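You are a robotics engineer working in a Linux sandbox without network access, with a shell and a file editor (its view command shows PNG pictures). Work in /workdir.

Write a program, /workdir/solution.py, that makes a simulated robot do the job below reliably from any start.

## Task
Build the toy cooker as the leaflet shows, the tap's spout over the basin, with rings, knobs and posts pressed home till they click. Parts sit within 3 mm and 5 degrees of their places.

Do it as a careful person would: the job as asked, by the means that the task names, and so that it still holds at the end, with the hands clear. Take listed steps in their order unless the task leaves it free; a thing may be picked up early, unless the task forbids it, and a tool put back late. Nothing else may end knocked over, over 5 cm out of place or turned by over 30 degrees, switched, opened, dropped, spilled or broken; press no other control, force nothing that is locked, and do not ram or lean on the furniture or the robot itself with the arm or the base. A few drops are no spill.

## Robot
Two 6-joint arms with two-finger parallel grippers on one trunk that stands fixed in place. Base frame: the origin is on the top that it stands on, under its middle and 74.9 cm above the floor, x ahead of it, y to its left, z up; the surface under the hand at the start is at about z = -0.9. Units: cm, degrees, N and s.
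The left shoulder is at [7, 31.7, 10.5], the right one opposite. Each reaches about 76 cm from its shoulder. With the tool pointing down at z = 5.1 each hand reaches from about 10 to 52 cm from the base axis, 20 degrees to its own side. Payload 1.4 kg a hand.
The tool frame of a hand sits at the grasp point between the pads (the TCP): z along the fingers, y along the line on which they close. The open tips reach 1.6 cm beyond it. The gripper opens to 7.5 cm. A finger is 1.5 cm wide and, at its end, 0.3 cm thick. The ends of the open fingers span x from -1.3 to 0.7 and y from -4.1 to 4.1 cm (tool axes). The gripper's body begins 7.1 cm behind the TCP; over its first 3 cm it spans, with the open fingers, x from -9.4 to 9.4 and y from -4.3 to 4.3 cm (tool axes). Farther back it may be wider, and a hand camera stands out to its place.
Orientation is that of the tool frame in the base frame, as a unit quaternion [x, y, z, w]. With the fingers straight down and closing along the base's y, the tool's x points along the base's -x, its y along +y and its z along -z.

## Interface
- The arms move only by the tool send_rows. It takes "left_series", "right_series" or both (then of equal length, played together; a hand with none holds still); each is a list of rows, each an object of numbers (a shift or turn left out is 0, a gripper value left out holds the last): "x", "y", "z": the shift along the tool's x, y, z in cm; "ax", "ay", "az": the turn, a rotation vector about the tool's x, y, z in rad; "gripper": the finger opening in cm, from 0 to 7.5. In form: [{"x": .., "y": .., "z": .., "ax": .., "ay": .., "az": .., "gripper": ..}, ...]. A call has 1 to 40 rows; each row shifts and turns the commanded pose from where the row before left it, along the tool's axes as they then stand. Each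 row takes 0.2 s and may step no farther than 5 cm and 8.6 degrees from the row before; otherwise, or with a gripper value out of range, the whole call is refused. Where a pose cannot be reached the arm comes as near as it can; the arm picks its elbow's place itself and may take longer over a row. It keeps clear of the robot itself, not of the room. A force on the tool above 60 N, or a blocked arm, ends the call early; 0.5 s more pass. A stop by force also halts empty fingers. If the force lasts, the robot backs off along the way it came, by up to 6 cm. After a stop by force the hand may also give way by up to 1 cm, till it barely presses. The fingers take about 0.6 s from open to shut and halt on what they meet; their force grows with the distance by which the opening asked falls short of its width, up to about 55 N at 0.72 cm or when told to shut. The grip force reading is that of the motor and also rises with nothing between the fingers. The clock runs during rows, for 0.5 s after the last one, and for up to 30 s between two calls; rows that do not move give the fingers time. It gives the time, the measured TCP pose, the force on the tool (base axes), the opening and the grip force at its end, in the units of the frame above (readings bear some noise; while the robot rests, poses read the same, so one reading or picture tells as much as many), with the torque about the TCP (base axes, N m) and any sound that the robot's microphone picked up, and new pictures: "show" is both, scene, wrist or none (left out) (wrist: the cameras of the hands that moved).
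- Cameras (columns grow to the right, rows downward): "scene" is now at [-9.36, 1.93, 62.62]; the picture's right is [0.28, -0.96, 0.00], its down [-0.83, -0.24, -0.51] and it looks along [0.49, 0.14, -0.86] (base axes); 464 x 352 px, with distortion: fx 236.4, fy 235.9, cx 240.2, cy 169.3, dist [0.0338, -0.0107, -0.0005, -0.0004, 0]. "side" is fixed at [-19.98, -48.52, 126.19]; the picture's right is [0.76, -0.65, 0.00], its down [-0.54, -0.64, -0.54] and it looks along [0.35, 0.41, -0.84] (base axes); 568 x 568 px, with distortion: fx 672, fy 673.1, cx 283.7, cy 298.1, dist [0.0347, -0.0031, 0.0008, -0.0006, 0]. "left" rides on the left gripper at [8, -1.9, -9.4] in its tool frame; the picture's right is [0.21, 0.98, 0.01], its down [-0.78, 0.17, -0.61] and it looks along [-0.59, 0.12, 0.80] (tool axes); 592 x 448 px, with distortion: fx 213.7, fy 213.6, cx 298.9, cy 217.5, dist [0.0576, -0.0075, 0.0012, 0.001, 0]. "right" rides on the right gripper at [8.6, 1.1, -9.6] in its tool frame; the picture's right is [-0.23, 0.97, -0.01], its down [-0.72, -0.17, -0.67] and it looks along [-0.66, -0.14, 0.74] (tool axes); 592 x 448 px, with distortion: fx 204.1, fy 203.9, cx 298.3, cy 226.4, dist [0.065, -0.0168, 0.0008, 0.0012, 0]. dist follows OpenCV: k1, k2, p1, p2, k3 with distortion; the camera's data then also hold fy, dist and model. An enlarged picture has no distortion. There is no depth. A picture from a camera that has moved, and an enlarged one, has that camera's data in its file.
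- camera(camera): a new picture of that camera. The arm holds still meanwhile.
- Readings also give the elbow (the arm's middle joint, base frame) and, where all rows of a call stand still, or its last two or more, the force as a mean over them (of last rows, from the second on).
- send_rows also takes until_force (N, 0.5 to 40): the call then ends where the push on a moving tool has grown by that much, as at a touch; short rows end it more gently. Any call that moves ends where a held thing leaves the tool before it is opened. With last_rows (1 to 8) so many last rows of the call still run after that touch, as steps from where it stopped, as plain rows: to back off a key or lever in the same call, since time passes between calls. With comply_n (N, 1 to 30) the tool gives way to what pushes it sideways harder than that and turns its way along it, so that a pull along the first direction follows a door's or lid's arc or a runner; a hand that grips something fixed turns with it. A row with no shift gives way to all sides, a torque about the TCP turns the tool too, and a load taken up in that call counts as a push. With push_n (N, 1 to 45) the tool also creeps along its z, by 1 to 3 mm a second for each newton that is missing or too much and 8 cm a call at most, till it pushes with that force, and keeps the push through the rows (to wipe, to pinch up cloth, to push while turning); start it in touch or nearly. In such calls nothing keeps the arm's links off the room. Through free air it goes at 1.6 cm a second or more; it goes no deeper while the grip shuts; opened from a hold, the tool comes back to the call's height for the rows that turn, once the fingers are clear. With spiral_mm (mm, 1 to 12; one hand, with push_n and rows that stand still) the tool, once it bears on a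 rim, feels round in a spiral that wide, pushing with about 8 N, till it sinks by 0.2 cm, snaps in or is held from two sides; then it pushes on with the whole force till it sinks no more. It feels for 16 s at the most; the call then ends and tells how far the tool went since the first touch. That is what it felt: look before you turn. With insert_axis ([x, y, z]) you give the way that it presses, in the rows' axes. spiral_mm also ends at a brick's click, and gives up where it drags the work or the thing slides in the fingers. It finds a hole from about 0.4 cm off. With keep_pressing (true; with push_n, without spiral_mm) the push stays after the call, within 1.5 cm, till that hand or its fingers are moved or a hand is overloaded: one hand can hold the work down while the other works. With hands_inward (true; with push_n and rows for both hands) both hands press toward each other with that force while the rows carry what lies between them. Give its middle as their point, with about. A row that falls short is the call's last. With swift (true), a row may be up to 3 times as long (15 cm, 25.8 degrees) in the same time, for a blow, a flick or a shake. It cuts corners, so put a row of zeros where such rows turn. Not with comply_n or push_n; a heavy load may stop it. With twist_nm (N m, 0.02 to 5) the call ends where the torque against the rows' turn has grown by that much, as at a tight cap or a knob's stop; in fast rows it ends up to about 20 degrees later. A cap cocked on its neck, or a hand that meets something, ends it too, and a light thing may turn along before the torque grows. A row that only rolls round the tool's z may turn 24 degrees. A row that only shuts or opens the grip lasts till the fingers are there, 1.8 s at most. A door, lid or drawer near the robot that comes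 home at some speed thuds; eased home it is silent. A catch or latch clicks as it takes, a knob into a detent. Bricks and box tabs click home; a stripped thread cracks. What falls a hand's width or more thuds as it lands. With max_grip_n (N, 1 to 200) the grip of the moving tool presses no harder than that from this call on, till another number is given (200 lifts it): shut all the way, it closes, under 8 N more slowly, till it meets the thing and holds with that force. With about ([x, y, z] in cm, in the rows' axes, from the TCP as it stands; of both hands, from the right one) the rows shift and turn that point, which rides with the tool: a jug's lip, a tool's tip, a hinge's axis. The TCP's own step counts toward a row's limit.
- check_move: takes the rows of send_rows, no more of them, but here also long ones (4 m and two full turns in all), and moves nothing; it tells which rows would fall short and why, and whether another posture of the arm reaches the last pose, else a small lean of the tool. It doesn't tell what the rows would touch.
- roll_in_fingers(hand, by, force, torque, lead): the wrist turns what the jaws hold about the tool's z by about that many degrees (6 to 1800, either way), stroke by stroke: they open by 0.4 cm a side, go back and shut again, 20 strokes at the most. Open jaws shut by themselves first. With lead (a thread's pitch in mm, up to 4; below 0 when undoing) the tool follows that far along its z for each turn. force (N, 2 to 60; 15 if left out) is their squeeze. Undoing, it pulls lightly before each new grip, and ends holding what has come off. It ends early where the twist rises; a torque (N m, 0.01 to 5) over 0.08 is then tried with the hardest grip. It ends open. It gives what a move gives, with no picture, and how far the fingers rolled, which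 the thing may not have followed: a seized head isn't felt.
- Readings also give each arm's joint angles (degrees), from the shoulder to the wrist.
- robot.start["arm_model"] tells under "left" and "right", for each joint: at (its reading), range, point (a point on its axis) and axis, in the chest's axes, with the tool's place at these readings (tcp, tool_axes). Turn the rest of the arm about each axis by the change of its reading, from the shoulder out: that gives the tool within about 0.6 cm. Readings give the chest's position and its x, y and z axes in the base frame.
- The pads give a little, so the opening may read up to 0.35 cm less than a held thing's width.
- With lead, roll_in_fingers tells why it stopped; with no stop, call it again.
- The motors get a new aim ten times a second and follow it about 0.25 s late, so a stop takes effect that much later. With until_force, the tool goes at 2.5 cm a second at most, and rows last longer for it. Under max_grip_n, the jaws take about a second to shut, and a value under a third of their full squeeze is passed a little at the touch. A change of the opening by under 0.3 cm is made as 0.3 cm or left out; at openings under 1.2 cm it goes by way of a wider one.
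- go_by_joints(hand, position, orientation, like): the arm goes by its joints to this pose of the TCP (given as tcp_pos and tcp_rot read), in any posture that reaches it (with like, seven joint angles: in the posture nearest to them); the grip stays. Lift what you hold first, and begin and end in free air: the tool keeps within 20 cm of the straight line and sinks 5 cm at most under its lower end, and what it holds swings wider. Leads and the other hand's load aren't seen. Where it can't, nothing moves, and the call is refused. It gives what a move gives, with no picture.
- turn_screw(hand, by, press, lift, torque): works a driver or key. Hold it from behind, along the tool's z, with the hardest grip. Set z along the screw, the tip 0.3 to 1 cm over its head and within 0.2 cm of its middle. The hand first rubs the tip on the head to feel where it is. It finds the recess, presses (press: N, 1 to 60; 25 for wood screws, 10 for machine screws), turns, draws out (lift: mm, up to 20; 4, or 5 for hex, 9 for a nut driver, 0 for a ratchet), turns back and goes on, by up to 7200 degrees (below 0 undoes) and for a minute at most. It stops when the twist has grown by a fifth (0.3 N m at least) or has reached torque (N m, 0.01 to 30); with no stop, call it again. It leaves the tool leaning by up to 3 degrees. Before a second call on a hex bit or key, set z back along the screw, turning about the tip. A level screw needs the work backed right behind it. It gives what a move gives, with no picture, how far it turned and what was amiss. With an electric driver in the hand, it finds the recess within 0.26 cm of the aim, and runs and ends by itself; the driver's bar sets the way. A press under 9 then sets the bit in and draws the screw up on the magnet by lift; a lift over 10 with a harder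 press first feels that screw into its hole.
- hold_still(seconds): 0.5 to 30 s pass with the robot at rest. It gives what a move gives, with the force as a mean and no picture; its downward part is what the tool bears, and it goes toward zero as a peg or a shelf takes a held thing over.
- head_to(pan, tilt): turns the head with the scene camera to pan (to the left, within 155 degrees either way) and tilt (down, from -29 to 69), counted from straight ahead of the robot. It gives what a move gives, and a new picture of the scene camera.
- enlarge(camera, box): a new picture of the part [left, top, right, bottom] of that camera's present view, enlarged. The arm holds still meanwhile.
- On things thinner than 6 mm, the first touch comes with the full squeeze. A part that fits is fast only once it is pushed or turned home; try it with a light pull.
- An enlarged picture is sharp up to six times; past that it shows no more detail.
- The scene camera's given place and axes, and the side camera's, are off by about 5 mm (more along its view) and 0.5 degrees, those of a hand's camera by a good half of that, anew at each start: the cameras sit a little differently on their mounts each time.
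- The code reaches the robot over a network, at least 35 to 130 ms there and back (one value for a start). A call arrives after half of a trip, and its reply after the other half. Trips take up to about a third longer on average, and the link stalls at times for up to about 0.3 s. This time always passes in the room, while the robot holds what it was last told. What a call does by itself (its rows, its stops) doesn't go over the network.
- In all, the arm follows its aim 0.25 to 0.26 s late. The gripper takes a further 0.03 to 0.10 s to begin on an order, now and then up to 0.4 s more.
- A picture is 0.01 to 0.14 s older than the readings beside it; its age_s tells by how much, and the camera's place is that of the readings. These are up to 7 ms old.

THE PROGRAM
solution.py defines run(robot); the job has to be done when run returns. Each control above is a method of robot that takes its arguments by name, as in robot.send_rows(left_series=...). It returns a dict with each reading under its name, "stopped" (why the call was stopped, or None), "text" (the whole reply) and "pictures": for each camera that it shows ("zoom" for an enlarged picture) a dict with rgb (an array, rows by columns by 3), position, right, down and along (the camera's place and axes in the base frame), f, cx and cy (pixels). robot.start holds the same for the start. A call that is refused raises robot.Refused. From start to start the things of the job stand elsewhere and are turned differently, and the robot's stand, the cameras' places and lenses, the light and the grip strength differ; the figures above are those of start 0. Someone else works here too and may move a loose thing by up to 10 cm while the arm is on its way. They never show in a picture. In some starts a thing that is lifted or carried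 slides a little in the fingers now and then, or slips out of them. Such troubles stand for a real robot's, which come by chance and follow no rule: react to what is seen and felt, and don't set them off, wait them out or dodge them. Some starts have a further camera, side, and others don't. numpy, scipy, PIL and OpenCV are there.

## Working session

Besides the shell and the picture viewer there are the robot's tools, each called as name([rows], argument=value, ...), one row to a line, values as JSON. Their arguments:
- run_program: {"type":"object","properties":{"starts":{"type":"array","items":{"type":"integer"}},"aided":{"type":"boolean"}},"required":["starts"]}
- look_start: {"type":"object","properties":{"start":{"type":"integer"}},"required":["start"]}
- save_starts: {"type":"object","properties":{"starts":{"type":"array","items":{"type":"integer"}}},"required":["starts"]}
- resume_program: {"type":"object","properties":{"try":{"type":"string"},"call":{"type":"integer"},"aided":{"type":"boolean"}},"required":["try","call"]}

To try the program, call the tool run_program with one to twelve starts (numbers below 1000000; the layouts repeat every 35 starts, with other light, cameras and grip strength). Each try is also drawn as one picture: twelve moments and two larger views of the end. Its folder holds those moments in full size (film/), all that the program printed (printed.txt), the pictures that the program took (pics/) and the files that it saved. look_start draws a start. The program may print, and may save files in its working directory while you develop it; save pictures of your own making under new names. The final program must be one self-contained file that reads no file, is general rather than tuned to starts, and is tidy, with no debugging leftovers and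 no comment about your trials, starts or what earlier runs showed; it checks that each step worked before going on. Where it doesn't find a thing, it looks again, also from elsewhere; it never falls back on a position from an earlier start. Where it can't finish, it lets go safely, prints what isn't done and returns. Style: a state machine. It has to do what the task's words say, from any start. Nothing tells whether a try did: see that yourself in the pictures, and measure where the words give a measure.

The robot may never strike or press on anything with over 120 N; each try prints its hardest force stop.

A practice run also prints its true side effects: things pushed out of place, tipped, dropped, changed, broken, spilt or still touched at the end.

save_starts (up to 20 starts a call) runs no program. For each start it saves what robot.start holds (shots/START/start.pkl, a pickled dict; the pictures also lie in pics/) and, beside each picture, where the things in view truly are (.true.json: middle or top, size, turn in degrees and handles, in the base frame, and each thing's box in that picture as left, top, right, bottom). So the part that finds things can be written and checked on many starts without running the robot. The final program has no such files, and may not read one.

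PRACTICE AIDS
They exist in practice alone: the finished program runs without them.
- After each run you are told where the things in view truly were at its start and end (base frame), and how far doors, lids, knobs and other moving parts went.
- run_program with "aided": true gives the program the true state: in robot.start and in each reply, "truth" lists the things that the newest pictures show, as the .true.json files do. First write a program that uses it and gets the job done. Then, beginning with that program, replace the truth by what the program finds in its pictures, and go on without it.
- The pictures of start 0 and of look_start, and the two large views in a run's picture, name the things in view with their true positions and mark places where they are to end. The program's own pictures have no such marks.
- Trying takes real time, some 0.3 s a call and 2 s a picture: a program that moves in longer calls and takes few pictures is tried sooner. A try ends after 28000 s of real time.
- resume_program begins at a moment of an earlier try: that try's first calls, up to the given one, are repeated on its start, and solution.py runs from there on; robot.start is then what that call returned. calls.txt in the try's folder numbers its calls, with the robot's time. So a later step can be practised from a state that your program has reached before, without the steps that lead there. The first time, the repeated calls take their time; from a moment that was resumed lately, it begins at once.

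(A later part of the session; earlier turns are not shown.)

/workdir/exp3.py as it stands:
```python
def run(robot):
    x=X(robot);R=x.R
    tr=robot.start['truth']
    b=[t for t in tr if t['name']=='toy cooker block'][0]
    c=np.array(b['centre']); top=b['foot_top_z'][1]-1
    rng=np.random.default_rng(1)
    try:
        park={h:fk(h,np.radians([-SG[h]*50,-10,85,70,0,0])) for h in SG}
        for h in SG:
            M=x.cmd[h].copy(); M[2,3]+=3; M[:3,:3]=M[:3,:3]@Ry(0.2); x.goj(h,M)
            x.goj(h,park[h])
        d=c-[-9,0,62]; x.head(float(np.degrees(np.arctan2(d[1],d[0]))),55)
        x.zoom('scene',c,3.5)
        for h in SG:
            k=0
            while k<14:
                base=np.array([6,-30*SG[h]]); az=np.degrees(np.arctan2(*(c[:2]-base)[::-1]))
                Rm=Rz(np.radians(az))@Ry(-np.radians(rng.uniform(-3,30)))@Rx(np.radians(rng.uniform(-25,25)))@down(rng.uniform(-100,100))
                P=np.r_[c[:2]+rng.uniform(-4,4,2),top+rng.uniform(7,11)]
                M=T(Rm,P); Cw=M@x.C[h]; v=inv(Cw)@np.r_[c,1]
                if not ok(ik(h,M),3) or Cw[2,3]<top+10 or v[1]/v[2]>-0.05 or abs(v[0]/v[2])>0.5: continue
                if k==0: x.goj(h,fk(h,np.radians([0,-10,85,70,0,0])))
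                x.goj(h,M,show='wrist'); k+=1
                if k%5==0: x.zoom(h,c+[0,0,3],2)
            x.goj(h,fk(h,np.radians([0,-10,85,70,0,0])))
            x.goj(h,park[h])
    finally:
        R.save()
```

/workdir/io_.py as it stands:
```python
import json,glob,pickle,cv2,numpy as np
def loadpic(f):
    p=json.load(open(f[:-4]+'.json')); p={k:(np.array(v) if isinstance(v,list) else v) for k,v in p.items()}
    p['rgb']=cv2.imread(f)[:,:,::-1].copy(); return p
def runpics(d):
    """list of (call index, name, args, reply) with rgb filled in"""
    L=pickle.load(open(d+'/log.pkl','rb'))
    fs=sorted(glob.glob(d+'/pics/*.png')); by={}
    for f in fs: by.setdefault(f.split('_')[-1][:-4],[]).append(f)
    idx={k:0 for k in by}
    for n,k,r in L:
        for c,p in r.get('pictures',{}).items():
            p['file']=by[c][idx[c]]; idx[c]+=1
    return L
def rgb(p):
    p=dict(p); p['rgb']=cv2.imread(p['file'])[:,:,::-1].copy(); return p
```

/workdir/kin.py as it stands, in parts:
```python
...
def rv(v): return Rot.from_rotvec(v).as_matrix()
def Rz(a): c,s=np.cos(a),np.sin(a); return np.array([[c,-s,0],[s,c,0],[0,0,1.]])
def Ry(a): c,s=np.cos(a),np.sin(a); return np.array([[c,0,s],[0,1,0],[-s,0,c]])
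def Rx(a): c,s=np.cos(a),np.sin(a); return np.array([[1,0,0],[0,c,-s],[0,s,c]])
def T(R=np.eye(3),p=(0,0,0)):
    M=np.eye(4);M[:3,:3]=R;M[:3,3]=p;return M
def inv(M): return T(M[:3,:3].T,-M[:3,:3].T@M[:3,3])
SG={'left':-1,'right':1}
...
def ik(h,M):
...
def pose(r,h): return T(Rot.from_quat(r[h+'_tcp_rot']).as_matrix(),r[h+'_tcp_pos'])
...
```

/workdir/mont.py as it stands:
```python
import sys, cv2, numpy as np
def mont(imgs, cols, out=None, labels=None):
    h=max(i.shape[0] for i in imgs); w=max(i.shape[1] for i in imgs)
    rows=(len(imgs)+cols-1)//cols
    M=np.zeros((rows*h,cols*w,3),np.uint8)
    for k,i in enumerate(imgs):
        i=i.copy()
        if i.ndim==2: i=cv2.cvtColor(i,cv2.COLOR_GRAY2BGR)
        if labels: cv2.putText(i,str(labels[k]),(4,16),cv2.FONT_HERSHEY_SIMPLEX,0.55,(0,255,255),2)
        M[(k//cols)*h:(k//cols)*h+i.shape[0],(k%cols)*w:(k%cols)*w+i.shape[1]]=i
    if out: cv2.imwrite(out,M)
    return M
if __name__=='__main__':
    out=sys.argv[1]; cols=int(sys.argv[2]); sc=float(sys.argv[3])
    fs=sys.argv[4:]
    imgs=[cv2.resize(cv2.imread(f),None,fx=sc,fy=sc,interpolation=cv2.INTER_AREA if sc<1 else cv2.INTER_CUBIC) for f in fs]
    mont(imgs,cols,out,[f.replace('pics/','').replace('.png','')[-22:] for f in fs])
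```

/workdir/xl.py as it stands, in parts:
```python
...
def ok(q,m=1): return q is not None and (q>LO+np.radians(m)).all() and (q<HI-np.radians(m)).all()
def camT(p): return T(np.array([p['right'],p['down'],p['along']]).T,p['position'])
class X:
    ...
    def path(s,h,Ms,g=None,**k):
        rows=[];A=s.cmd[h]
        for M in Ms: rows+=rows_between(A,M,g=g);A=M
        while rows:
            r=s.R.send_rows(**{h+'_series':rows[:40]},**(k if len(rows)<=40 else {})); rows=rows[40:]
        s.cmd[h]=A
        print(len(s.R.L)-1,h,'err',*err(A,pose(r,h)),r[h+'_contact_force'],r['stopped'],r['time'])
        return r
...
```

View /workdir/v/a.png

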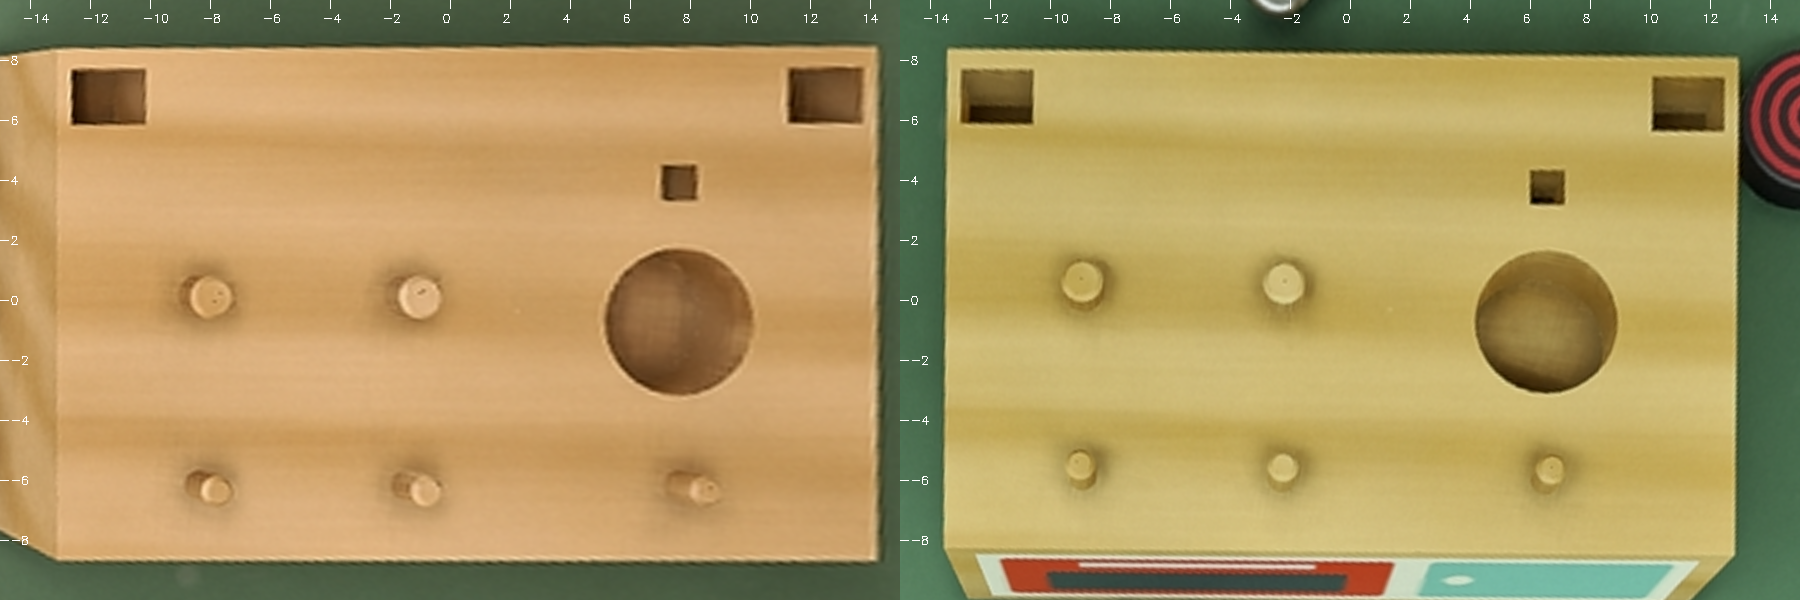

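```bash
cd /workdir; cat > vis0.py <<'E'
import cv2, numpy as np
from scipy.spatial import ConvexHull
from kin import *
def apply(M,P): return P@M[:3,:3].T+M[:3,3]
def twist(v): return T(rv(v[3:6]),v[:3])
class Picture:
    def __init__(s,d,off=0.0):
        s.rgb=d['rgb']; s.f=np.array([d['f'],d.get('fy',d['f'])]); s.c=np.array([d['cx'],d['cy']])+off
        s.k=np.array(d.get('dist',[0]*5),float)
        u,_,v=np.linalg.svd(np.array([d['right'],d['down'],d['along']]).T)
        s.pose=T(u@v,d['position']); s.h,s.w=s.rgb.shape[:2]
        s.img=cv2.GaussianBlur(s.rgb.astype(np.float32),(0,0),0.8)
    def project(s,P):
        u=P[:,:2]/np.maximum(P[:,2:],0.5)
        if s.k[0]:
            r2=np.minimum((u*u).sum(1,keepdims=True),4.0); xy=u[:,:1]*u[:,1:]
            u=u*(1+r2*(s.k[0]+r2*s.k[1]))+np.hstack([2*s.k[2]*xy+s.k[3]*(r2+2*u[:,:1]**2),s.k[2]*(r2+2*u[:,1:]**2)+2*s.k[3]*xy])
        return u*s.f+s.c
    def inside(s,u,m=3): return (u[:,0]>m)&(u[:,0]<s.w-1-m)&(u[:,1]>m)&(u[:,1]<s.h-1-m)
    def sample(s,u):
        u=u.astype(np.float32); return cv2.remap(s.img,u[...,0],u[...,1],cv2.INTER_CUBIC,borderMode=cv2.BORDER_REPLICATE)
def hull(P): 
    e=ConvexHull(np.array(P,float)).equations; return np.unique(e.round(5),axis=0)
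def box(lo,hi): return np.array([[1,0,0,-hi[0]],[0,1,0,-hi[1]],[0,0,1,-hi[2]],[-1,0,0,lo[0]],[0,-1,0,lo[1]],[0,0,-1,lo[2]]],float)
def prism(x,y,r,z0,z1,n=12):
    a=np.arange(n)*2*np.pi/n
    return np.vstack([np.c_[np.cos(a),np.sin(a),0*a,-r*np.cos(np.pi/n)-x*np.cos(a)-y*np.sin(a)],[[0,0,1,-z1],[0,0,-1,z0]]])
def hidden(P,eye,solids,slack=0.03):
    out=np.zeros(len(P),bool); D=eye-P
    for E in solids:
        a=P@E[:,:3].T+E[:,3]+slack; b=D@E[:,:3].T; b=np.where(abs(b)<1e-9,1e-9,b); t=-a/b
        out|=np.maximum(np.where(b<0,t,0).max(1),0)<np.minimum(np.where(b>0,t,1).min(1),1)
    return out
class Shape:
    def __init__(s): s.P=[];s.D=[];s.G=[];s.tubes=[];s.solids=[]
    def line(s,a,b,n,g=''):
        a=np.array(a,float);b=np.array(b,float);t=(np.arange(n)[:,None]+1)/(n+1)
        s.P.append(a+t*(b-a));s.D.append(np.tile((b-a)/np.linalg.norm(b-a),(n,1)));s.G+=[g]*n
    def rect(s,x,y,z,w,d,nw,nd,g=''):
        for k in(-1,1):
            s.line((x-w/2,y+k*d/2,z),(x+w/2,y+k*d/2,z),nw,g); s.line((x+k*w/2,y-d/2,z),(x+k*w/2,y+d/2,z),nd,g)
    def circle(s,x,y,z,r,n,g=''):
        a=np.arange(n)*2*np.pi/n
        s.P.append(np.c_[x+r*np.cos(a),y+r*np.sin(a),0*a+z]);s.D.append(np.c_[-np.sin(a),np.cos(a),0*a]);s.G+=[g]*n
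    def tube(s,a,b,r,n,g=''): s.tubes.append((np.array(a,float),np.array(b,float),r,n,g))
    def edges(s,eye):
        P=list(s.P);D=list(s.D);G=list(s.G)
        for a,b,r,n,g in s.tubes:
            d=(b-a)/np.linalg.norm(b-a); e=eye-a; e=e-d*(e@d); L=max(np.linalg.norm(e),1e-6); e/=L
            c=min(r/L,1); t=(np.arange(n)[:,None]+1)/(n+1)
            for k in(-1,1):
                P.append(a+t*(b-a)+r*(c*e+k*np.sqrt(1-c*c)*np.cross(d,e)));D.append(np.tile(d,(n,1)));G+=[g]*n
        return np.vstack(P),np.vstack(D),np.array(G)
def hand_solids(w):
    S=[box((-9.6,-4.6,-20),(1.0,4.6,-6.0))]
    for k in(-1,1):
        y=w/2
        S.append(hull([(x,k*(y+dy),z) for x,dy,z in [(1,-.2,1.9),(1,.5,1.9),(-1.4,-.2,1.9),(-1.4,.5,1.9),(1,-.2,-7),(1,2.9,-7),(1,2.9,-4.5),(-9.6,-.2,-7),(-9.6,2.9,-7),(-9.6,-.2,-5.5)]]))
    return S
def normals(pic,M,P,D):
    u=pic.project(apply(M,P)); t=pic.project(apply(M,P+0.02*D))-u
    t/=np.linalg.norm(t,axis=1,keepdims=True)+1e-9
    return u,np.c_[-t[:,1],t[:,0]]
def seek(pic,u,n,reach):
    k=np.arange(-int(reach)-2,int(reach)+3); t=np.c_[n[:,1],-n[:,0]]
    prof=sum(pic.sample(u[:,None]+k[None,:,None]*n[:,None]+j*t[:,None]) for j in(-1.5,0,1.5))/3
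    g=np.linalg.norm(prof[:,2:]-prof[:,:-2],axis=2)/2/(prof[:,1:-1].mean(2)+40)*100
    mid=g[:,1:-1]; k=k[2:-2]
    sc=np.where((mid>=g[:,:-2])&(mid>g[:,2:]),np.minimum(mid,12)*np.exp(-0.5*(k/(0.7*reach))**2),0)
    i=sc.argmax(1); r=np.arange(len(u)); a,b,c=g[r,i],g[r,i+1],g[r,i+2]
    d=k[i]+np.clip(0.5*(a-c)/np.minimum(a-2*b+c,-1e-6),-.5,.5)
    return d,np.where(sc[r,i]>0,np.clip((b-1.2)/5,0,1),0)
def oriented(pic,blur=1.2,cap=6):
    im=cv2.GaussianBlur(pic.img,(0,0),blur); lum=im.mean(2)+40
    gx=cv2.Sobel(im,cv2.CV_32F,1,0)/8;gy=cv2.Sobel(im,cv2.CV_32F,0,1)/8
    xx=(gx*gx).sum(2);xy=(gx*gy).sum(2);yy=(gy*gy).sum(2);out=[]
    for a in np.arange(8)*np.pi/8:
        c,s=np.cos(a),np.sin(a)
        m=np.sqrt(np.maximum(c*c*xx+2*c*s*xy+s*s*yy,0))-np.sqrt(np.maximum(s*s*xx-2*c*s*xy+c*c*yy,0))
        out.append(np.clip(m/lum*100,0,cap)/cap)
    return np.array(out)
E
cat > calib1.py <<'E'
import sys
from vis0 import *
from io_ import *
from mont import mont
G0=dict(H=6.7,px=11.8,py=6.8,pw=2.45,pd=1.85,tx=7,ty=4.0,tw=1.2,bx=7,by=-.6,br=2.42,x1=-8.8,x2=-1.9,ry=.2,rr=.7,rh=.8,ky=-6.1,kr=.5,kh=1.0,W=17,rt=.58,kt=.4,kx=7)
def block(g):
    class o: pass
    o.__dict__; 
    for k,v in g.items(): setattr(o,k,v)
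    s=Shape(); s.rect(0,0,0,27,o.W,40,26,'top'); s.rect(0,0,-o.H,27,o.W,16,10,'foot')
    for a in(-1,1):
        s.rect(a*o.px,o.py,0,o.pw,o.pd,6,5,'post')
        for b in(-1,1): s.line((a*13.5,b*o.W/2,0),(a*13.5,b*o.W/2,-o.H),10,'corner')
    s.rect(o.tx,o.ty,0,o.tw,o.tw,4,4,'tap'); s.circle(o.bx,o.by,0,o.br,36,'basin')
    s.solids.append(box((-13.5,-o.W/2,-o.H),(13.5,o.W/2,0)))
    for x in(o.x1,o.x2):
        s.circle(x,o.ry,o.rh,o.rt,12,'rtop'); s.tube((x,o.ry,0),(x,o.ry,o.rh-.1),o.rr,3,'rside')
    for x in(o.x1,o.x2,o.kx):
        s.circle(x,o.ky,o.kh,o.kt,10,'ktop'); s.tube((x,o.ky,0),(x,o.ky,o.kh-.1),o.kr,3,'kside')
    return s
def visible(pic,M,sh,tool=None,w=7.5):
    eye=np.linalg.inv(M)[:3,3]; P,D,G=sh.edges(eye); Q=apply(M,P)
    ok=~hidden(P,eye,sh.solids)&(Q[:,2]>1)&pic.inside(pic.project(Q))
    if tool is not None: ok&=~hidden(apply(tool,Q),tool[:3,3],hand_solids(w))
    return P,D,G,ok
def coarse(pic,M,sh,tool,amp=8,step=0.6):
    O=oriented(pic); P,D,G,ok=visible(pic,M,sh,tool); P=P[ok];D=D[ok]
    best=(-1,None); g=np.radians(np.arange(-amp,amp+.01,step))
    for roll in np.radians([-6,-3,0,3,6]):
        M1=T(Rz(roll))@M; u,n=normals(pic,M1,P,D); b=np.round(np.arctan2(n[:,1],n[:,0])/(np.pi/8)).astype(int)%8
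        ux=(pic.project(apply(T(Rx(.05))@M1,P))-pic.project(apply(T(Rx(-.05))@M1,P)))*10
        uy=(pic.project(apply(T(Ry(.05))@M1,P))-pic.project(apply(T(Ry(-.05))@M1,P)))*10
        U=np.round(u+g[:,None,None,None]*ux+g[None,:,None,None]*uy).astype(int)
        sc=O[b,np.clip(U[...,1],0,pic.h-1),np.clip(U[...,0],0,pic.w-1)].mean(2)
        i,j=np.unravel_index(sc.argmax(),sc.shape)
        if sc[i,j]>best[0]: best=(sc[i,j],T(Rx(g[i])@Ry(g[j]))@M1)
    return best[1]
def refine(pic,M,sh,tool,reaches=(10,7,5,3,2,2)):
    for R in reaches:
        P,D,G,ok=visible(pic,M,sh,tool); P=P[ok];D=D[ok]
        u,n=normals(pic,M,P,D); d,w=seek(pic,u,n,R); tgt=u+d[:,None]*n
        for it in range(3):
            r=((pic.project(apply(M,P))-tgt)*n).sum(1)
            J=np.array([((pic.project(apply(twist(e*1e-4)@M,P))-tgt)*n).sum(1)-r for e in np.eye(6)]).T*1e4
            W=w/(1+(r/(R/4))**2)
            M=twist(-np.linalg.solve(J.T@(J*W[:,None])+np.diag([1,1,1,100,100,100]),J.T@(W*r)))@M
    return M,dict(ok=ok,tgt=tgt,n=n,w=w,r=r,G=G[ok]),float((w*(abs(r)<.7)).mean())
def draw(pic,u,im=None,col=(255,0,255),z=1):
    if im is None: im=cv2.resize(pic.rgb[:,:,::-1],None,fx=z,fy=z,interpolation=cv2.INTER_CUBIC)
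    for p in u:
        if abs(p).max()<1e4: cv2.circle(im,tuple(np.round(((p+.5)*z-.5)*16).astype(int).tolist()),14,col,-1,cv2.LINE_AA,4)
    return im
if __name__=='__main__':
    sh=block(G0); out=[]; ims=[]
    for s in (2,3,5,12,22,25):
        L=runpics(f'runs/006_start{s}')
        b=[t for t in L[0][2]['truth'] if t['name']=='toy cooker block'][0]; sc=b['size'][0]/27
        B=T(Rz(np.radians(b['yaw']))*sc,[*b['centre'][:2],b['foot_top_z'][0]+6.7*sc])
        for i,(n,k,r) in enumerate(L):
            if n!='send_rows' or not r.get('pictures'): continue
            h,p=list(r['pictures'].items())[0]; pic=Picture(rgb(p)); tool=inv(pose(r,h))@pic.pose
            M0=inv(pic.pose)@B; M=coarse(pic,M0,sh,tool); M,m,q=refine(pic,M,sh,tool)
            out.append(dict(s=s,i=i,h=h,p=p,r=r,M=M,B=B,q=q,tool=tool,prev=L[i-1][2]))
            if L[i+1][0]=='enlarge': out[-1]['zoom']=L[i+1][2]['pictures']['zoom']
            if s==3 and i%4==0:
                P,D,G,ok=visible(pic,M,sh,tool)
                ims.append(draw(pic,pic.project(apply(M,P[ok])),draw(pic,pic.project(apply(M0,P[ok][::3])),col=(255,255,0))))
        print(s,np.round([o['q'] for o in out if o['s']==s],2))
    pickle.dump(out,open('cal1.pkl','wb')); mont(ims[:6],3,'v/a.png')
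E
time python3 calib1.py
```

```text
2 [0.75 0.66 0.74 0.73 0.68 0.71 0.7  0.63 0.65 0.75 0.71 0.73 0.71 0.76
 0.78 0.85 0.56 0.38 0.71 0.65 0.66 0.68 0.68 0.4  0.51 0.67 0.39 0.53]
3 [0.57 0.62 0.56 0.61 0.65 0.55 0.63 0.57 0.63 0.61 0.61 0.68 0.58 0.59
 0.77 0.72 0.74 0.32 0.71 0.72 0.75 0.65 0.87 0.67 0.68 0.7  0.68 0.67]
5 [0.66 0.63 0.77 0.79 0.76 0.77 0.67 0.68 0.52 0.83 0.72 0.38 0.76 0.77
 0.32 0.58 0.41 0.78 0.71 0.8  0.78 0.7  0.34 0.48 0.74 0.5  0.72 0.76]
12 [0.71 0.67 0.67 0.64 0.64 0.7  0.38 0.59 0.38 0.37 0.65 0.63 0.38 0.72
 0.72 0.64 0.61 0.48 0.66 0.66 0.62 0.71 0.65 0.65 0.57 0.65 0.68 0.58]
22 [0.68 0.63 0.7  0.73 0.7  0.69 0.73 0.73 0.73 0.73 0.64 0.54 0.73 0.67
 0.71 0.75 0.79 0.7  0.68 0.8  0.76 0.78 0.69 0.72 0.84 0.66 0.75 0.67]
25 [0.61 0.51 0.7  0.73 0.7  0.3  0.69 0.71 0.42 0.39 0.39 0.33 0.68 0.36
 0.45 0.42 0.41 0.49 0.41 0.66 0.63 0.67 0.63 0.39 0.3  0.32 0.67 0.63]
real	0m22.839s
user	0m19.946s
sys	0m2.163s
```

View /workdir/v/a.png

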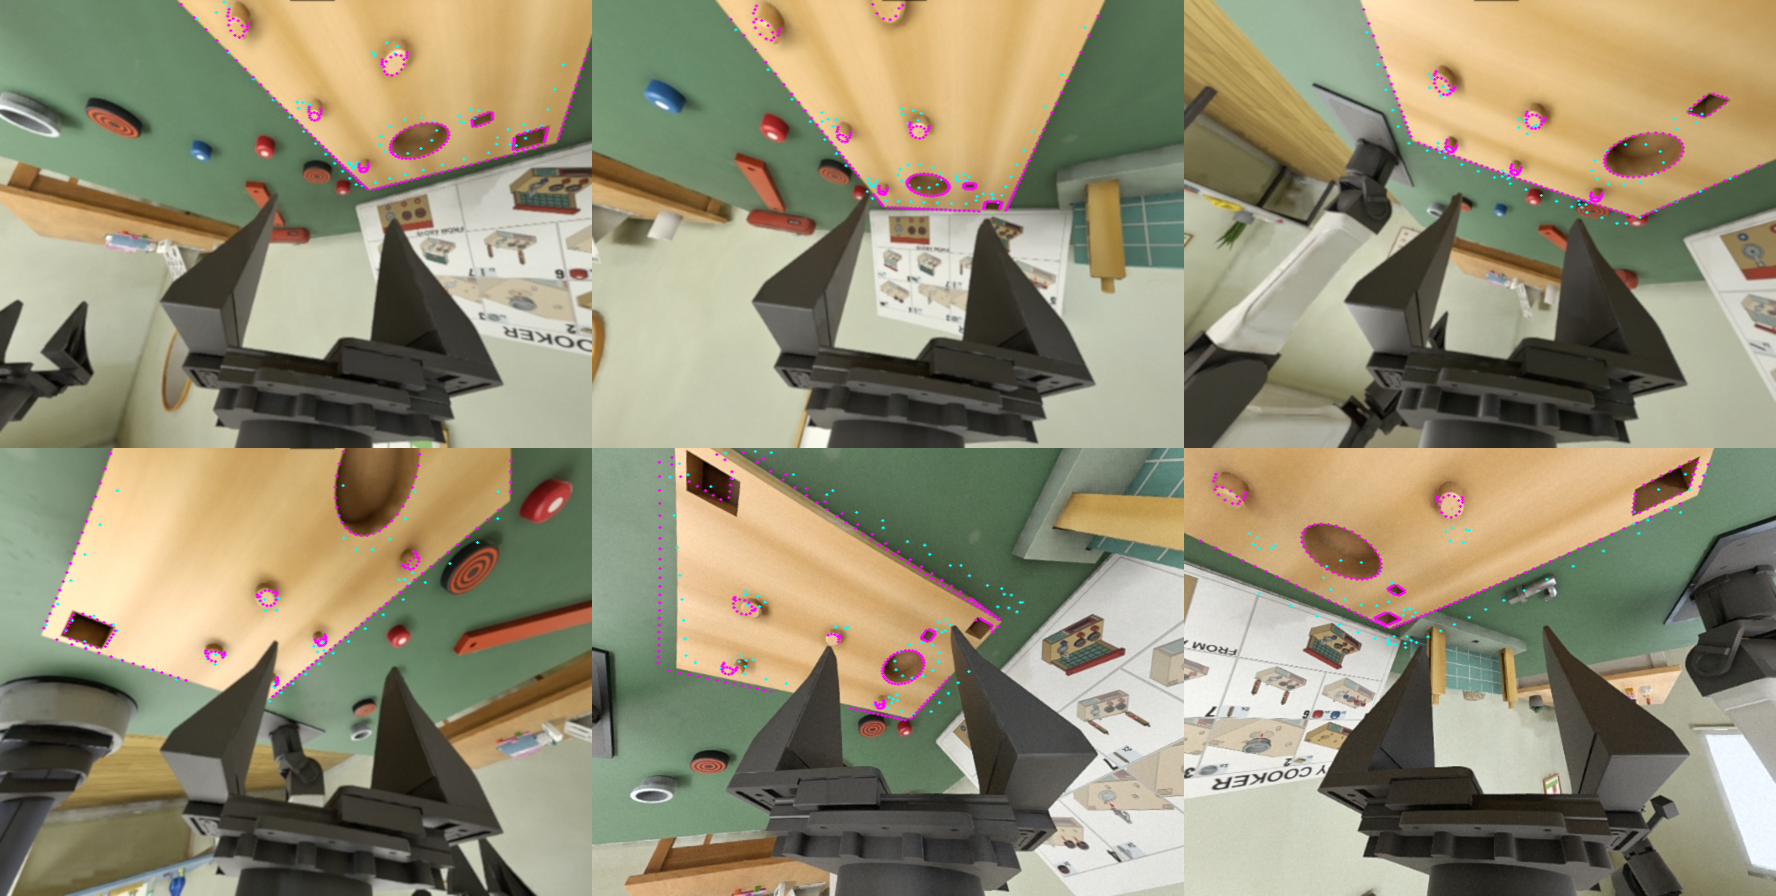

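```bash
cd /workdir; cat > calib2.py <<'E'
from calib1 import *
np.set_printoptions(precision=2,suppress=True,linewidth=200)
out=pickle.load(open('cal1.pkl','rb')); good=[o for o in out if o['q']>.56]
pics=[Picture(rgb(o['p'])) for o in good]
g=dict(G0); keys=list(g)
for rnd in range(3):
    sh=block(g); shs=[block({**g,k:g[k]+1e-3}) for k in keys]
    A=np.eye(len(keys))*1.; bb=np.zeros(len(keys)); st={}
    for o,pic in zip(good,pics):
        M,m,q=refine(pic,o['M'],sh,o['tool'],(3,2)); o['M']=M; o['q']=q
        eye=np.linalg.inv(M)[:3,3]
        f=lambda M,sh:((pic.project(apply(M,sh.edges(eye)[0][m['ok']]))-m['tgt'])*m['n']).sum(1)
        r=f(M,sh); Jp=np.array([f(twist(e*1e-4)@M,sh)-r for e in np.eye(6)]).T*1e4; Jg=np.array([f(M,s)-r for s in shs]).T*1e3
        W=m['w']/(1+(r/.7)**2); K=np.linalg.solve(Jp.T@(Jp*W[:,None]),(Jp*W[:,None]).T)
        Jg=Jg-Jp@(K@Jg); r2=r-Jp@(K@r); A+=Jg.T@(Jg*W[:,None]); bb+=Jg.T@(W*r2)
        for G,ri,wi in zip(m['G'],r,m['w']): st.setdefault(G,[]).append((abs(ri),wi))
    d=-np.linalg.solve(A,bb)
    g={k:g[k]+x*1.5 for k,x in zip(keys,d)}
print({k:round(float(v),3) for k,v in g.items()})
print({str(k):(np.median(np.array(v)[:,0]).round(2).item(),np.array(v)[:,1].mean().round(2).item()) for k,v in st.items()})
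pickle.dump((good,g),open('cal2.pkl','wb'))
for s in (3,22):
  for h in SG:
    for o in good:
        if o['s']==s and o['h']==h:
            C=o['B']@np.linalg.inv(o['M']); tool=C@inv(o['tool']); Tr=pose(o['r'],h); E=inv(Tr)@tool
            q=ik(h,Tr); qt=ik(h,tool)
            print(s,h,'dp',tool[:3,3]-Tr[:3,3],'rot(tool)',np.degrees(Rot.from_matrix(E[:3,:3]).as_rotvec()),'q',np.degrees(q).round(),'dq',np.degrees(qt-q).round(1))
E
python3 calib2.py
```

```text
{'H': 6.13, 'px': 11.776, 'py': 6.889, 'pw': 2.389, 'pd': 1.77, 'tx': 6.984, 'ty': 3.989, 'tw': 1.092, 'bx': 6.98, 'by': -0.595, 'br': 2.391, 'x1': -8.798, 'x2': -2.004, 'ry': 0.283, 'rr': 0.648, 'rh': 0.697, 'ky': -6.008, 'kr': 0.467, 'kh': 0.972, 'W': 17.019, 'rt': 0.667, 'kt': 0.445, 'kx': 6.974}
{'top': (0.08, 0.97), 'post': (0.15, 1.0), 'tap': (0.14, 1.0), 'basin': (0.15, 1.0), 'rtop': (0.35, 0.94), 'ktop': (0.66, 0.79), 'rside': (0.61, 0.94), 'kside': (0.79, 0.86), 'foot': (0.15, 1.0), 'corner': (0.17, 1.0)}
3 left dp [-0.26 -0.07 -0.37] rot(tool) [ 0.38 -2.76  1.36] q [-64.  36.  59.  76.  24.  59.] dq [ 0.4 -2.   3.3 -2.5 -2.7  2.2]
3 left dp [-0.86 -0.17  0.11] rot(tool) [ 2.37 -0.89  2.6 ] q [-53.  10.  88.  58.  -4.  -9.] dq [-0.6 -1.9  2.4 -1.7 -2.   2. ]
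3 left dp [-0.77 -0.19 -0.18] rot(tool) [ 2.42 -0.31  1.88] q [-61.  19.  74.  60.  15. -16.] dq [-0.4 -1.5  2.4 -1.8 -2.1  1.7]
3 left dp [-0.88 -0.48  0.44] rot(tool) [2.13 1.   2.46] q [-42.  23.  71.  71. -15. -57.] dq [-0.7 -1.5  1.8 -1.7 -1.8  1.4]
3 left dp [-0.77 -0.26  0.13] rot(tool) [ 2.02 -0.36  2.15] q [-53.   9.  86.  58.  -4. -18.] dq [-0.7 -1.3  1.6 -1.3 -1.5  1.5]
3 left dp [-0.84 -0.22  0.64] rot(tool) [2.03 0.7  2.78] q [-42.  16.  89.  55. -25. -54.] dq [-0.6 -1.7  1.5 -1.4 -1.6  1.5]
3 left dp [-0.98 -0.42  0.17] rot(tool) [1.91 1.37 1.93] q [-51.  10.  93.  51.   6. -60.] dq [-0.8 -1.1  1.3 -1.1 -1.8  1.3]
3 left dp [-0.31 -0.16  0.08] rot(tool) [ 0.32 -2.13  2.36] q [-58.   9.  90.  51. -10.  44.] dq [ 0.1 -1.5  2.1 -2.  -1.8  2.2]
3 left dp [-0.5  -0.22  0.14] rot(tool) [ 0.76 -2.25  2.94] q [-47.  20.  76.  66. -20.  31.] dq [-0.2 -2.2  3.1 -2.6 -1.8  2.1]
3 left dp [-0.95 -0.35 -0.18] rot(tool) [2.24 1.36 1.57] q [-57.  23.  71.  70.  18. -49.] dq [-0.5 -1.2  2.1 -1.5 -2.4  1.3]
3 left dp [-1.   -0.48  0.03] rot(tool) [2.05 1.35 1.99] q [-51.  11.  86.  53.  13. -56.] dq [-0.8 -1.1  1.5 -1.2 -1.9  1.5]
3 left dp [-0.29 -0.36 -0.04] rot(tool) [-0.85 -2.56  2.05] q [-62.  19.  82.  59.   3.  76.] dq [ 0.3 -1.4  2.  -2.1 -2.4  2.4]
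3 left dp [-0.58 -0.24 -0.28] rot(tool) [ 1.43 -2.32  1.82] q [-60.  31.  64.  73.  16.  34.] dq [-0.1 -1.9  3.1 -2.3 -2.5  2. ]
3 right dp [-0.69  0.81  0.98] rot(tool) [-1.48 -3.35 -3.51] q [37.  1. 97. 52.  0. 32.] dq [ 2.7 -2.8  1.7 -2.5 -1.9 -1.3]
3 right dp [-0.42  0.89  0.63] rot(tool) [ 1.03 -3.49 -3.94] q [44. 11. 82. 70. 10. -7.] dq [ 2.3 -2.8  2.3 -3.5 -1.3 -1.1]
3 right dp [-0.19  1.05  0.28] rot(tool) [ 3.19 -1.1  -4.84] q [ 44.  25.  69.  84.  24. -55.] dq [ 1.9 -2.9  3.3 -4.7 -1.1 -1.3]
3 right dp [-0.69  0.95  0.81] rot(tool) [-2.29 -2.93 -3.74] q [33.  7. 95. 57.  2. 46.] dq [ 2.7 -2.9  2.1 -2.9 -1.5 -1.2]
3 right dp [-0.69  1.05  0.66] rot(tool) [-3.45 -1.23 -4.44] q [33. 13. 88. 74. 15. 80.] dq [ 2.5 -2.8  1.9 -3.5 -0.9 -1. ]
3 right dp [-0.47  0.95  0.79] rot(tool) [ 1.81 -2.97 -4.09] q [ 49.   8.  94.  53.  11. -19.] dq [ 2.4 -2.5  2.  -3.3 -1.8 -1.3]
3 right dp [-0.65  1.12  0.49] rot(tool) [-3.15 -2.28 -3.74] q [37. 23. 73. 81.  1. 60.] dq [ 2.4 -2.8  2.6 -3.7 -0.6 -1.3]
3 right dp [-0.44  0.91  0.83] rot(tool) [ 2.53 -2.24 -4.21] q [ 45.  13.  91.  49.  16. -36.] dq [ 2.1 -2.8  2.7 -3.9 -1.7 -1.4]
3 right dp [-0.77  1.34  0.56] rot(tool) [-3.5  -1.33 -3.06] q [41. 20. 75. 83. -7. 74.] dq [ 2.7 -2.2  1.6 -2.9 -0.5 -0.8]
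3 right dp [-0.66  1.25  0.42] rot(tool) [ 2.1  -2.17 -2.04] q [ 59.  29.  71.  79. -21. -35.] dq [ 2.1 -1.2  0.9 -2.  -0.6 -0.9]
3 right dp [-0.61  0.95  0.54] rot(tool) [-2.52 -2.61 -4.38] q [32. 10. 94. 68. 11. 53.] dq [ 2.6 -2.9  2.  -3.3 -1.  -1.1]
3 right dp [-0.47  0.99  0.4 ] rot(tool) [ 0.11 -3.61 -3.1 ] q [44. 30. 63. 82. -4.  4.] dq [ 2.  -2.9  3.2 -3.8 -0.5 -1.4]
3 right dp [-0.95  1.17  0.89] rot(tool) [-3.57 -0.86 -2.34] q [ 49.   9.  93.  54. -22.  83.] dq [ 2.7 -1.9  1.3 -2.4 -1.5 -1.2]
22 left dp [0.53 0.69 0.34] rot(tool) [0.72 1.95 0.99] q [-69.  11.  94.  67.  25.  55.] dq [ 0.8  0.4 -0.8  1.9  1.1  1. ]
22 left dp [ 0.25  1.19 -0.24] rot(tool) [-1.4   1.41  0.56] q [-55. -13. 111.  58.  -5.  -9.] dq [ 1.2 -0.4  0.4  1.7  0.7  1.8]
22 left dp [0.6  0.8  0.25] rot(tool) [-0.12  2.14  0.63] q [-69.  17.  82.  77.  15.  24.] dq [ 0.9  0.5 -0.8  2.   1.   1.1]
22 left dp [-0.1   0.82  0.07] rot(tool) [-1.98  0.22  0.19] q [-46.  11.  84.  83. -12. -40.] dq [ 0.2 -0.  -0.3  1.8  1.4  0.7]
22 left dp [ 0.14  1.13 -0.21] rot(tool) [-1.66  1.21  1.09] q [-66.  -4. 100.  57.  16. -19.] dq [ 0.4 -0.5  0.7  1.5  1.   1. ]
22 left dp [-0.01  0.9   0.  ] rot(tool) [-1.29  1.39 -0.14] q [-39.  11.  85.  76. -22.  -7.] dq [ 0.6  0.3 -0.6  2.2  1.1  1.2]
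22 left dp [-0.21  0.88 -0.08] rot(tool) [-1.87 -0.05 -0.  ] q [-40.   1. 100.  67. -16. -52.] dq [ 0.4 -0.3 -0.1  1.9  1.1  0.8]
22 left dp [-0.13  0.63  0.25] rot(tool) [-1.3  -0.09 -0.03] q [-31.  16.  87.  83. -20. -45.] dq [ 0.3 -0.1 -0.6  1.7  1.   0.6]
22 left dp [0.17 0.95 0.17] rot(tool) [-1.24  0.99 -0.51] q [-35.  16.  87.  81. -25.  -7.] dq [ 1.   0.3 -0.8  2.2  1.2  1.1]
22 left dp [-0.18  0.86  0.08] rot(tool) [-1.82 -0.16  0.39] q [-50.  19.  75.  81.   6. -56.] dq [ 0.1 -0.4  0.3  1.5  1.2  0.3]
22 left dp [ 0.05  1.06 -0.27] rot(tool) [-1.82  1.27  0.54] q [-55. -13. 108.  59.  -4. -18.] dq [ 0.5 -0.3  0.2  1.8  1.1  1.1]
22 left dp [ 0.41  1.14 -0.18] rot(tool) [-0.84  2.15 -0.01] q [-58.  -3. 103.  59. -15.  18.] dq [ 1.   0.  -0.1  2.1  1.2  1.4]
22 left dp [0.47 0.82 0.33] rot(tool) [-0.27  1.77  0.25] q [-58.  16.  81.  82.   6.  21.] dq [ 0.9  0.5 -1.   2.   0.9  1. ]
22 right dp [-0.18  0.98  0.81] rot(tool) [ 3.2   1.85 -2.07] q [ 68.   5.  98.  50.   4. -57.] dq [ 2.7  0.3 -1.1 -1.  -4.5  0.4]
22 right dp [-0.16  1.06  0.77] rot(tool) [ 0.22 -3.85 -1.56] q [ 68.  -2. 102.  51. -15.  53.] dq [ 3.   0.8 -1.7 -0.5 -4.7  0.5]
22 right dp [-0.14  1.13  0.69] rot(tool) [ 1.61 -3.62 -0.98] q [ 70.  19.  77.  66. -21.  32.] dq [ 2.3  0.9 -1.9 -0.4 -4.   0.5]
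22 right dp [-0.16  1.11  0.39] rot(tool) [ 3.5   1.61 -2.61] q [ 62.  16.  82.  67.  17. -47.] dq [ 2.9  0.2 -1.  -1.4 -4.4  0.6]
22 right dp [-0.18  0.98  0.63] rot(tool) [ 2.74  2.13 -2.35] q [ 60.   8.  90.  54.  16. -61.] dq [ 2.7  0.2 -0.9 -1.2 -4.5  0.4]
22 right dp [-0.05  0.96  0.37] rot(tool) [-1.1  -3.71 -2.27] q [ 54.   5. 100.  56.   3.  75.] dq [ 2.9  0.  -1.  -1.1 -4.3  0.4]
22 right dp [-0.07  1.01 -0.03] rot(tool) [ 2.41 -3.14 -2.52] q [51. 26. 71. 72. 17. 28.] dq [ 2.6  0.1 -1.  -1.4 -4.1  0.5]
22 right dp [0.05 0.89 0.57] rot(tool) [ 1.56 -3.35 -1.86] q [54.  4. 95. 52.  0. 32.] dq [ 2.6  0.1 -1.  -1.  -4.4  0.3]
22 right dp [0.03 1.04 0.35] rot(tool) [ 3.77 -1.38 -2.05] q [61. 17. 76. 70. 10. -6.] dq [ 2.6  0.4 -1.3 -1.2 -4.4  0.7]
22 right dp [-0.16  1.09  0.27] rot(tool) [-2.   -3.3  -2.13] q [59. 23. 73. 73.  1. 92.] dq [ 2.4  0.7 -1.9 -0.6 -3.9  0.2]
22 right dp [0.02 0.95 0.4 ] rot(tool) [ 0.87 -3.76 -2.12] q [50.  8. 93. 57.  2. 46.] dq [ 2.8  0.  -0.9 -1.1 -4.4  0.5]
22 right dp [-0.39  0.98  1.05] rot(tool) [ 3.02  1.53 -1.22] q [ 76.  11.  93.  49. -18. -58.] dq [ 2.2  0.9 -1.9 -0.2 -3.9  0.3]
22 right dp [-0.06  0.92 -0.04] rot(tool) [-1.   -3.84 -2.55] q [50. 17. 83. 74. 14. 81.] dq [ 2.6  0.2 -1.2 -1.2 -4.   0.4]
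22 right dp [-0.09  1.07  0.41] rot(tool) [ 3.72 -0.28 -2.09] q [ 64.  14.  87.  54.  12. -19.] dq [ 2.6  0.5 -1.2 -1.1 -4.5  0.5]
```

```bash
cd /workdir; cat > calib3.py <<'E'
from calib1 import *
good,g=pickle.load(open('cal2.pkl','rb'))
g.update(H=6.5)
sh=block(g); ims=[]
# scene zooms
for s,d in ((0,'runs/003_start0/pics/011_zoom.png'),):
    pic=Picture(loadpic(d)); sc=25.9/27
    B=T(Rz(np.radians(86))*sc,[41.7,24,-.9+6.5*sc]); M=coarse(pic,inv(pic.pose)@B,sh,None,1.5,.05); M,m,q=refine(pic,M,sh,None)
    P,D,G,ok=visible(pic,M,sh); ims.append(draw(pic,pic.project(apply(M,P[ok])),z=1.3))
for o in [o for o in good if 'zoom' in o][3:14:5][:2]:
    pic=Picture(rgb(o['zoom'])); M,m,q=refine(pic,o['M'],sh,o['tool'],(3,2))
    P,D,G,ok=visible(pic,M,sh,o['tool']); ims.append(draw(pic,pic.project(apply(M,P[ok])),z=1.2))
mont(ims,3,'v/a.png')
E
python3 calib3.py
```

```text
(no output)
```

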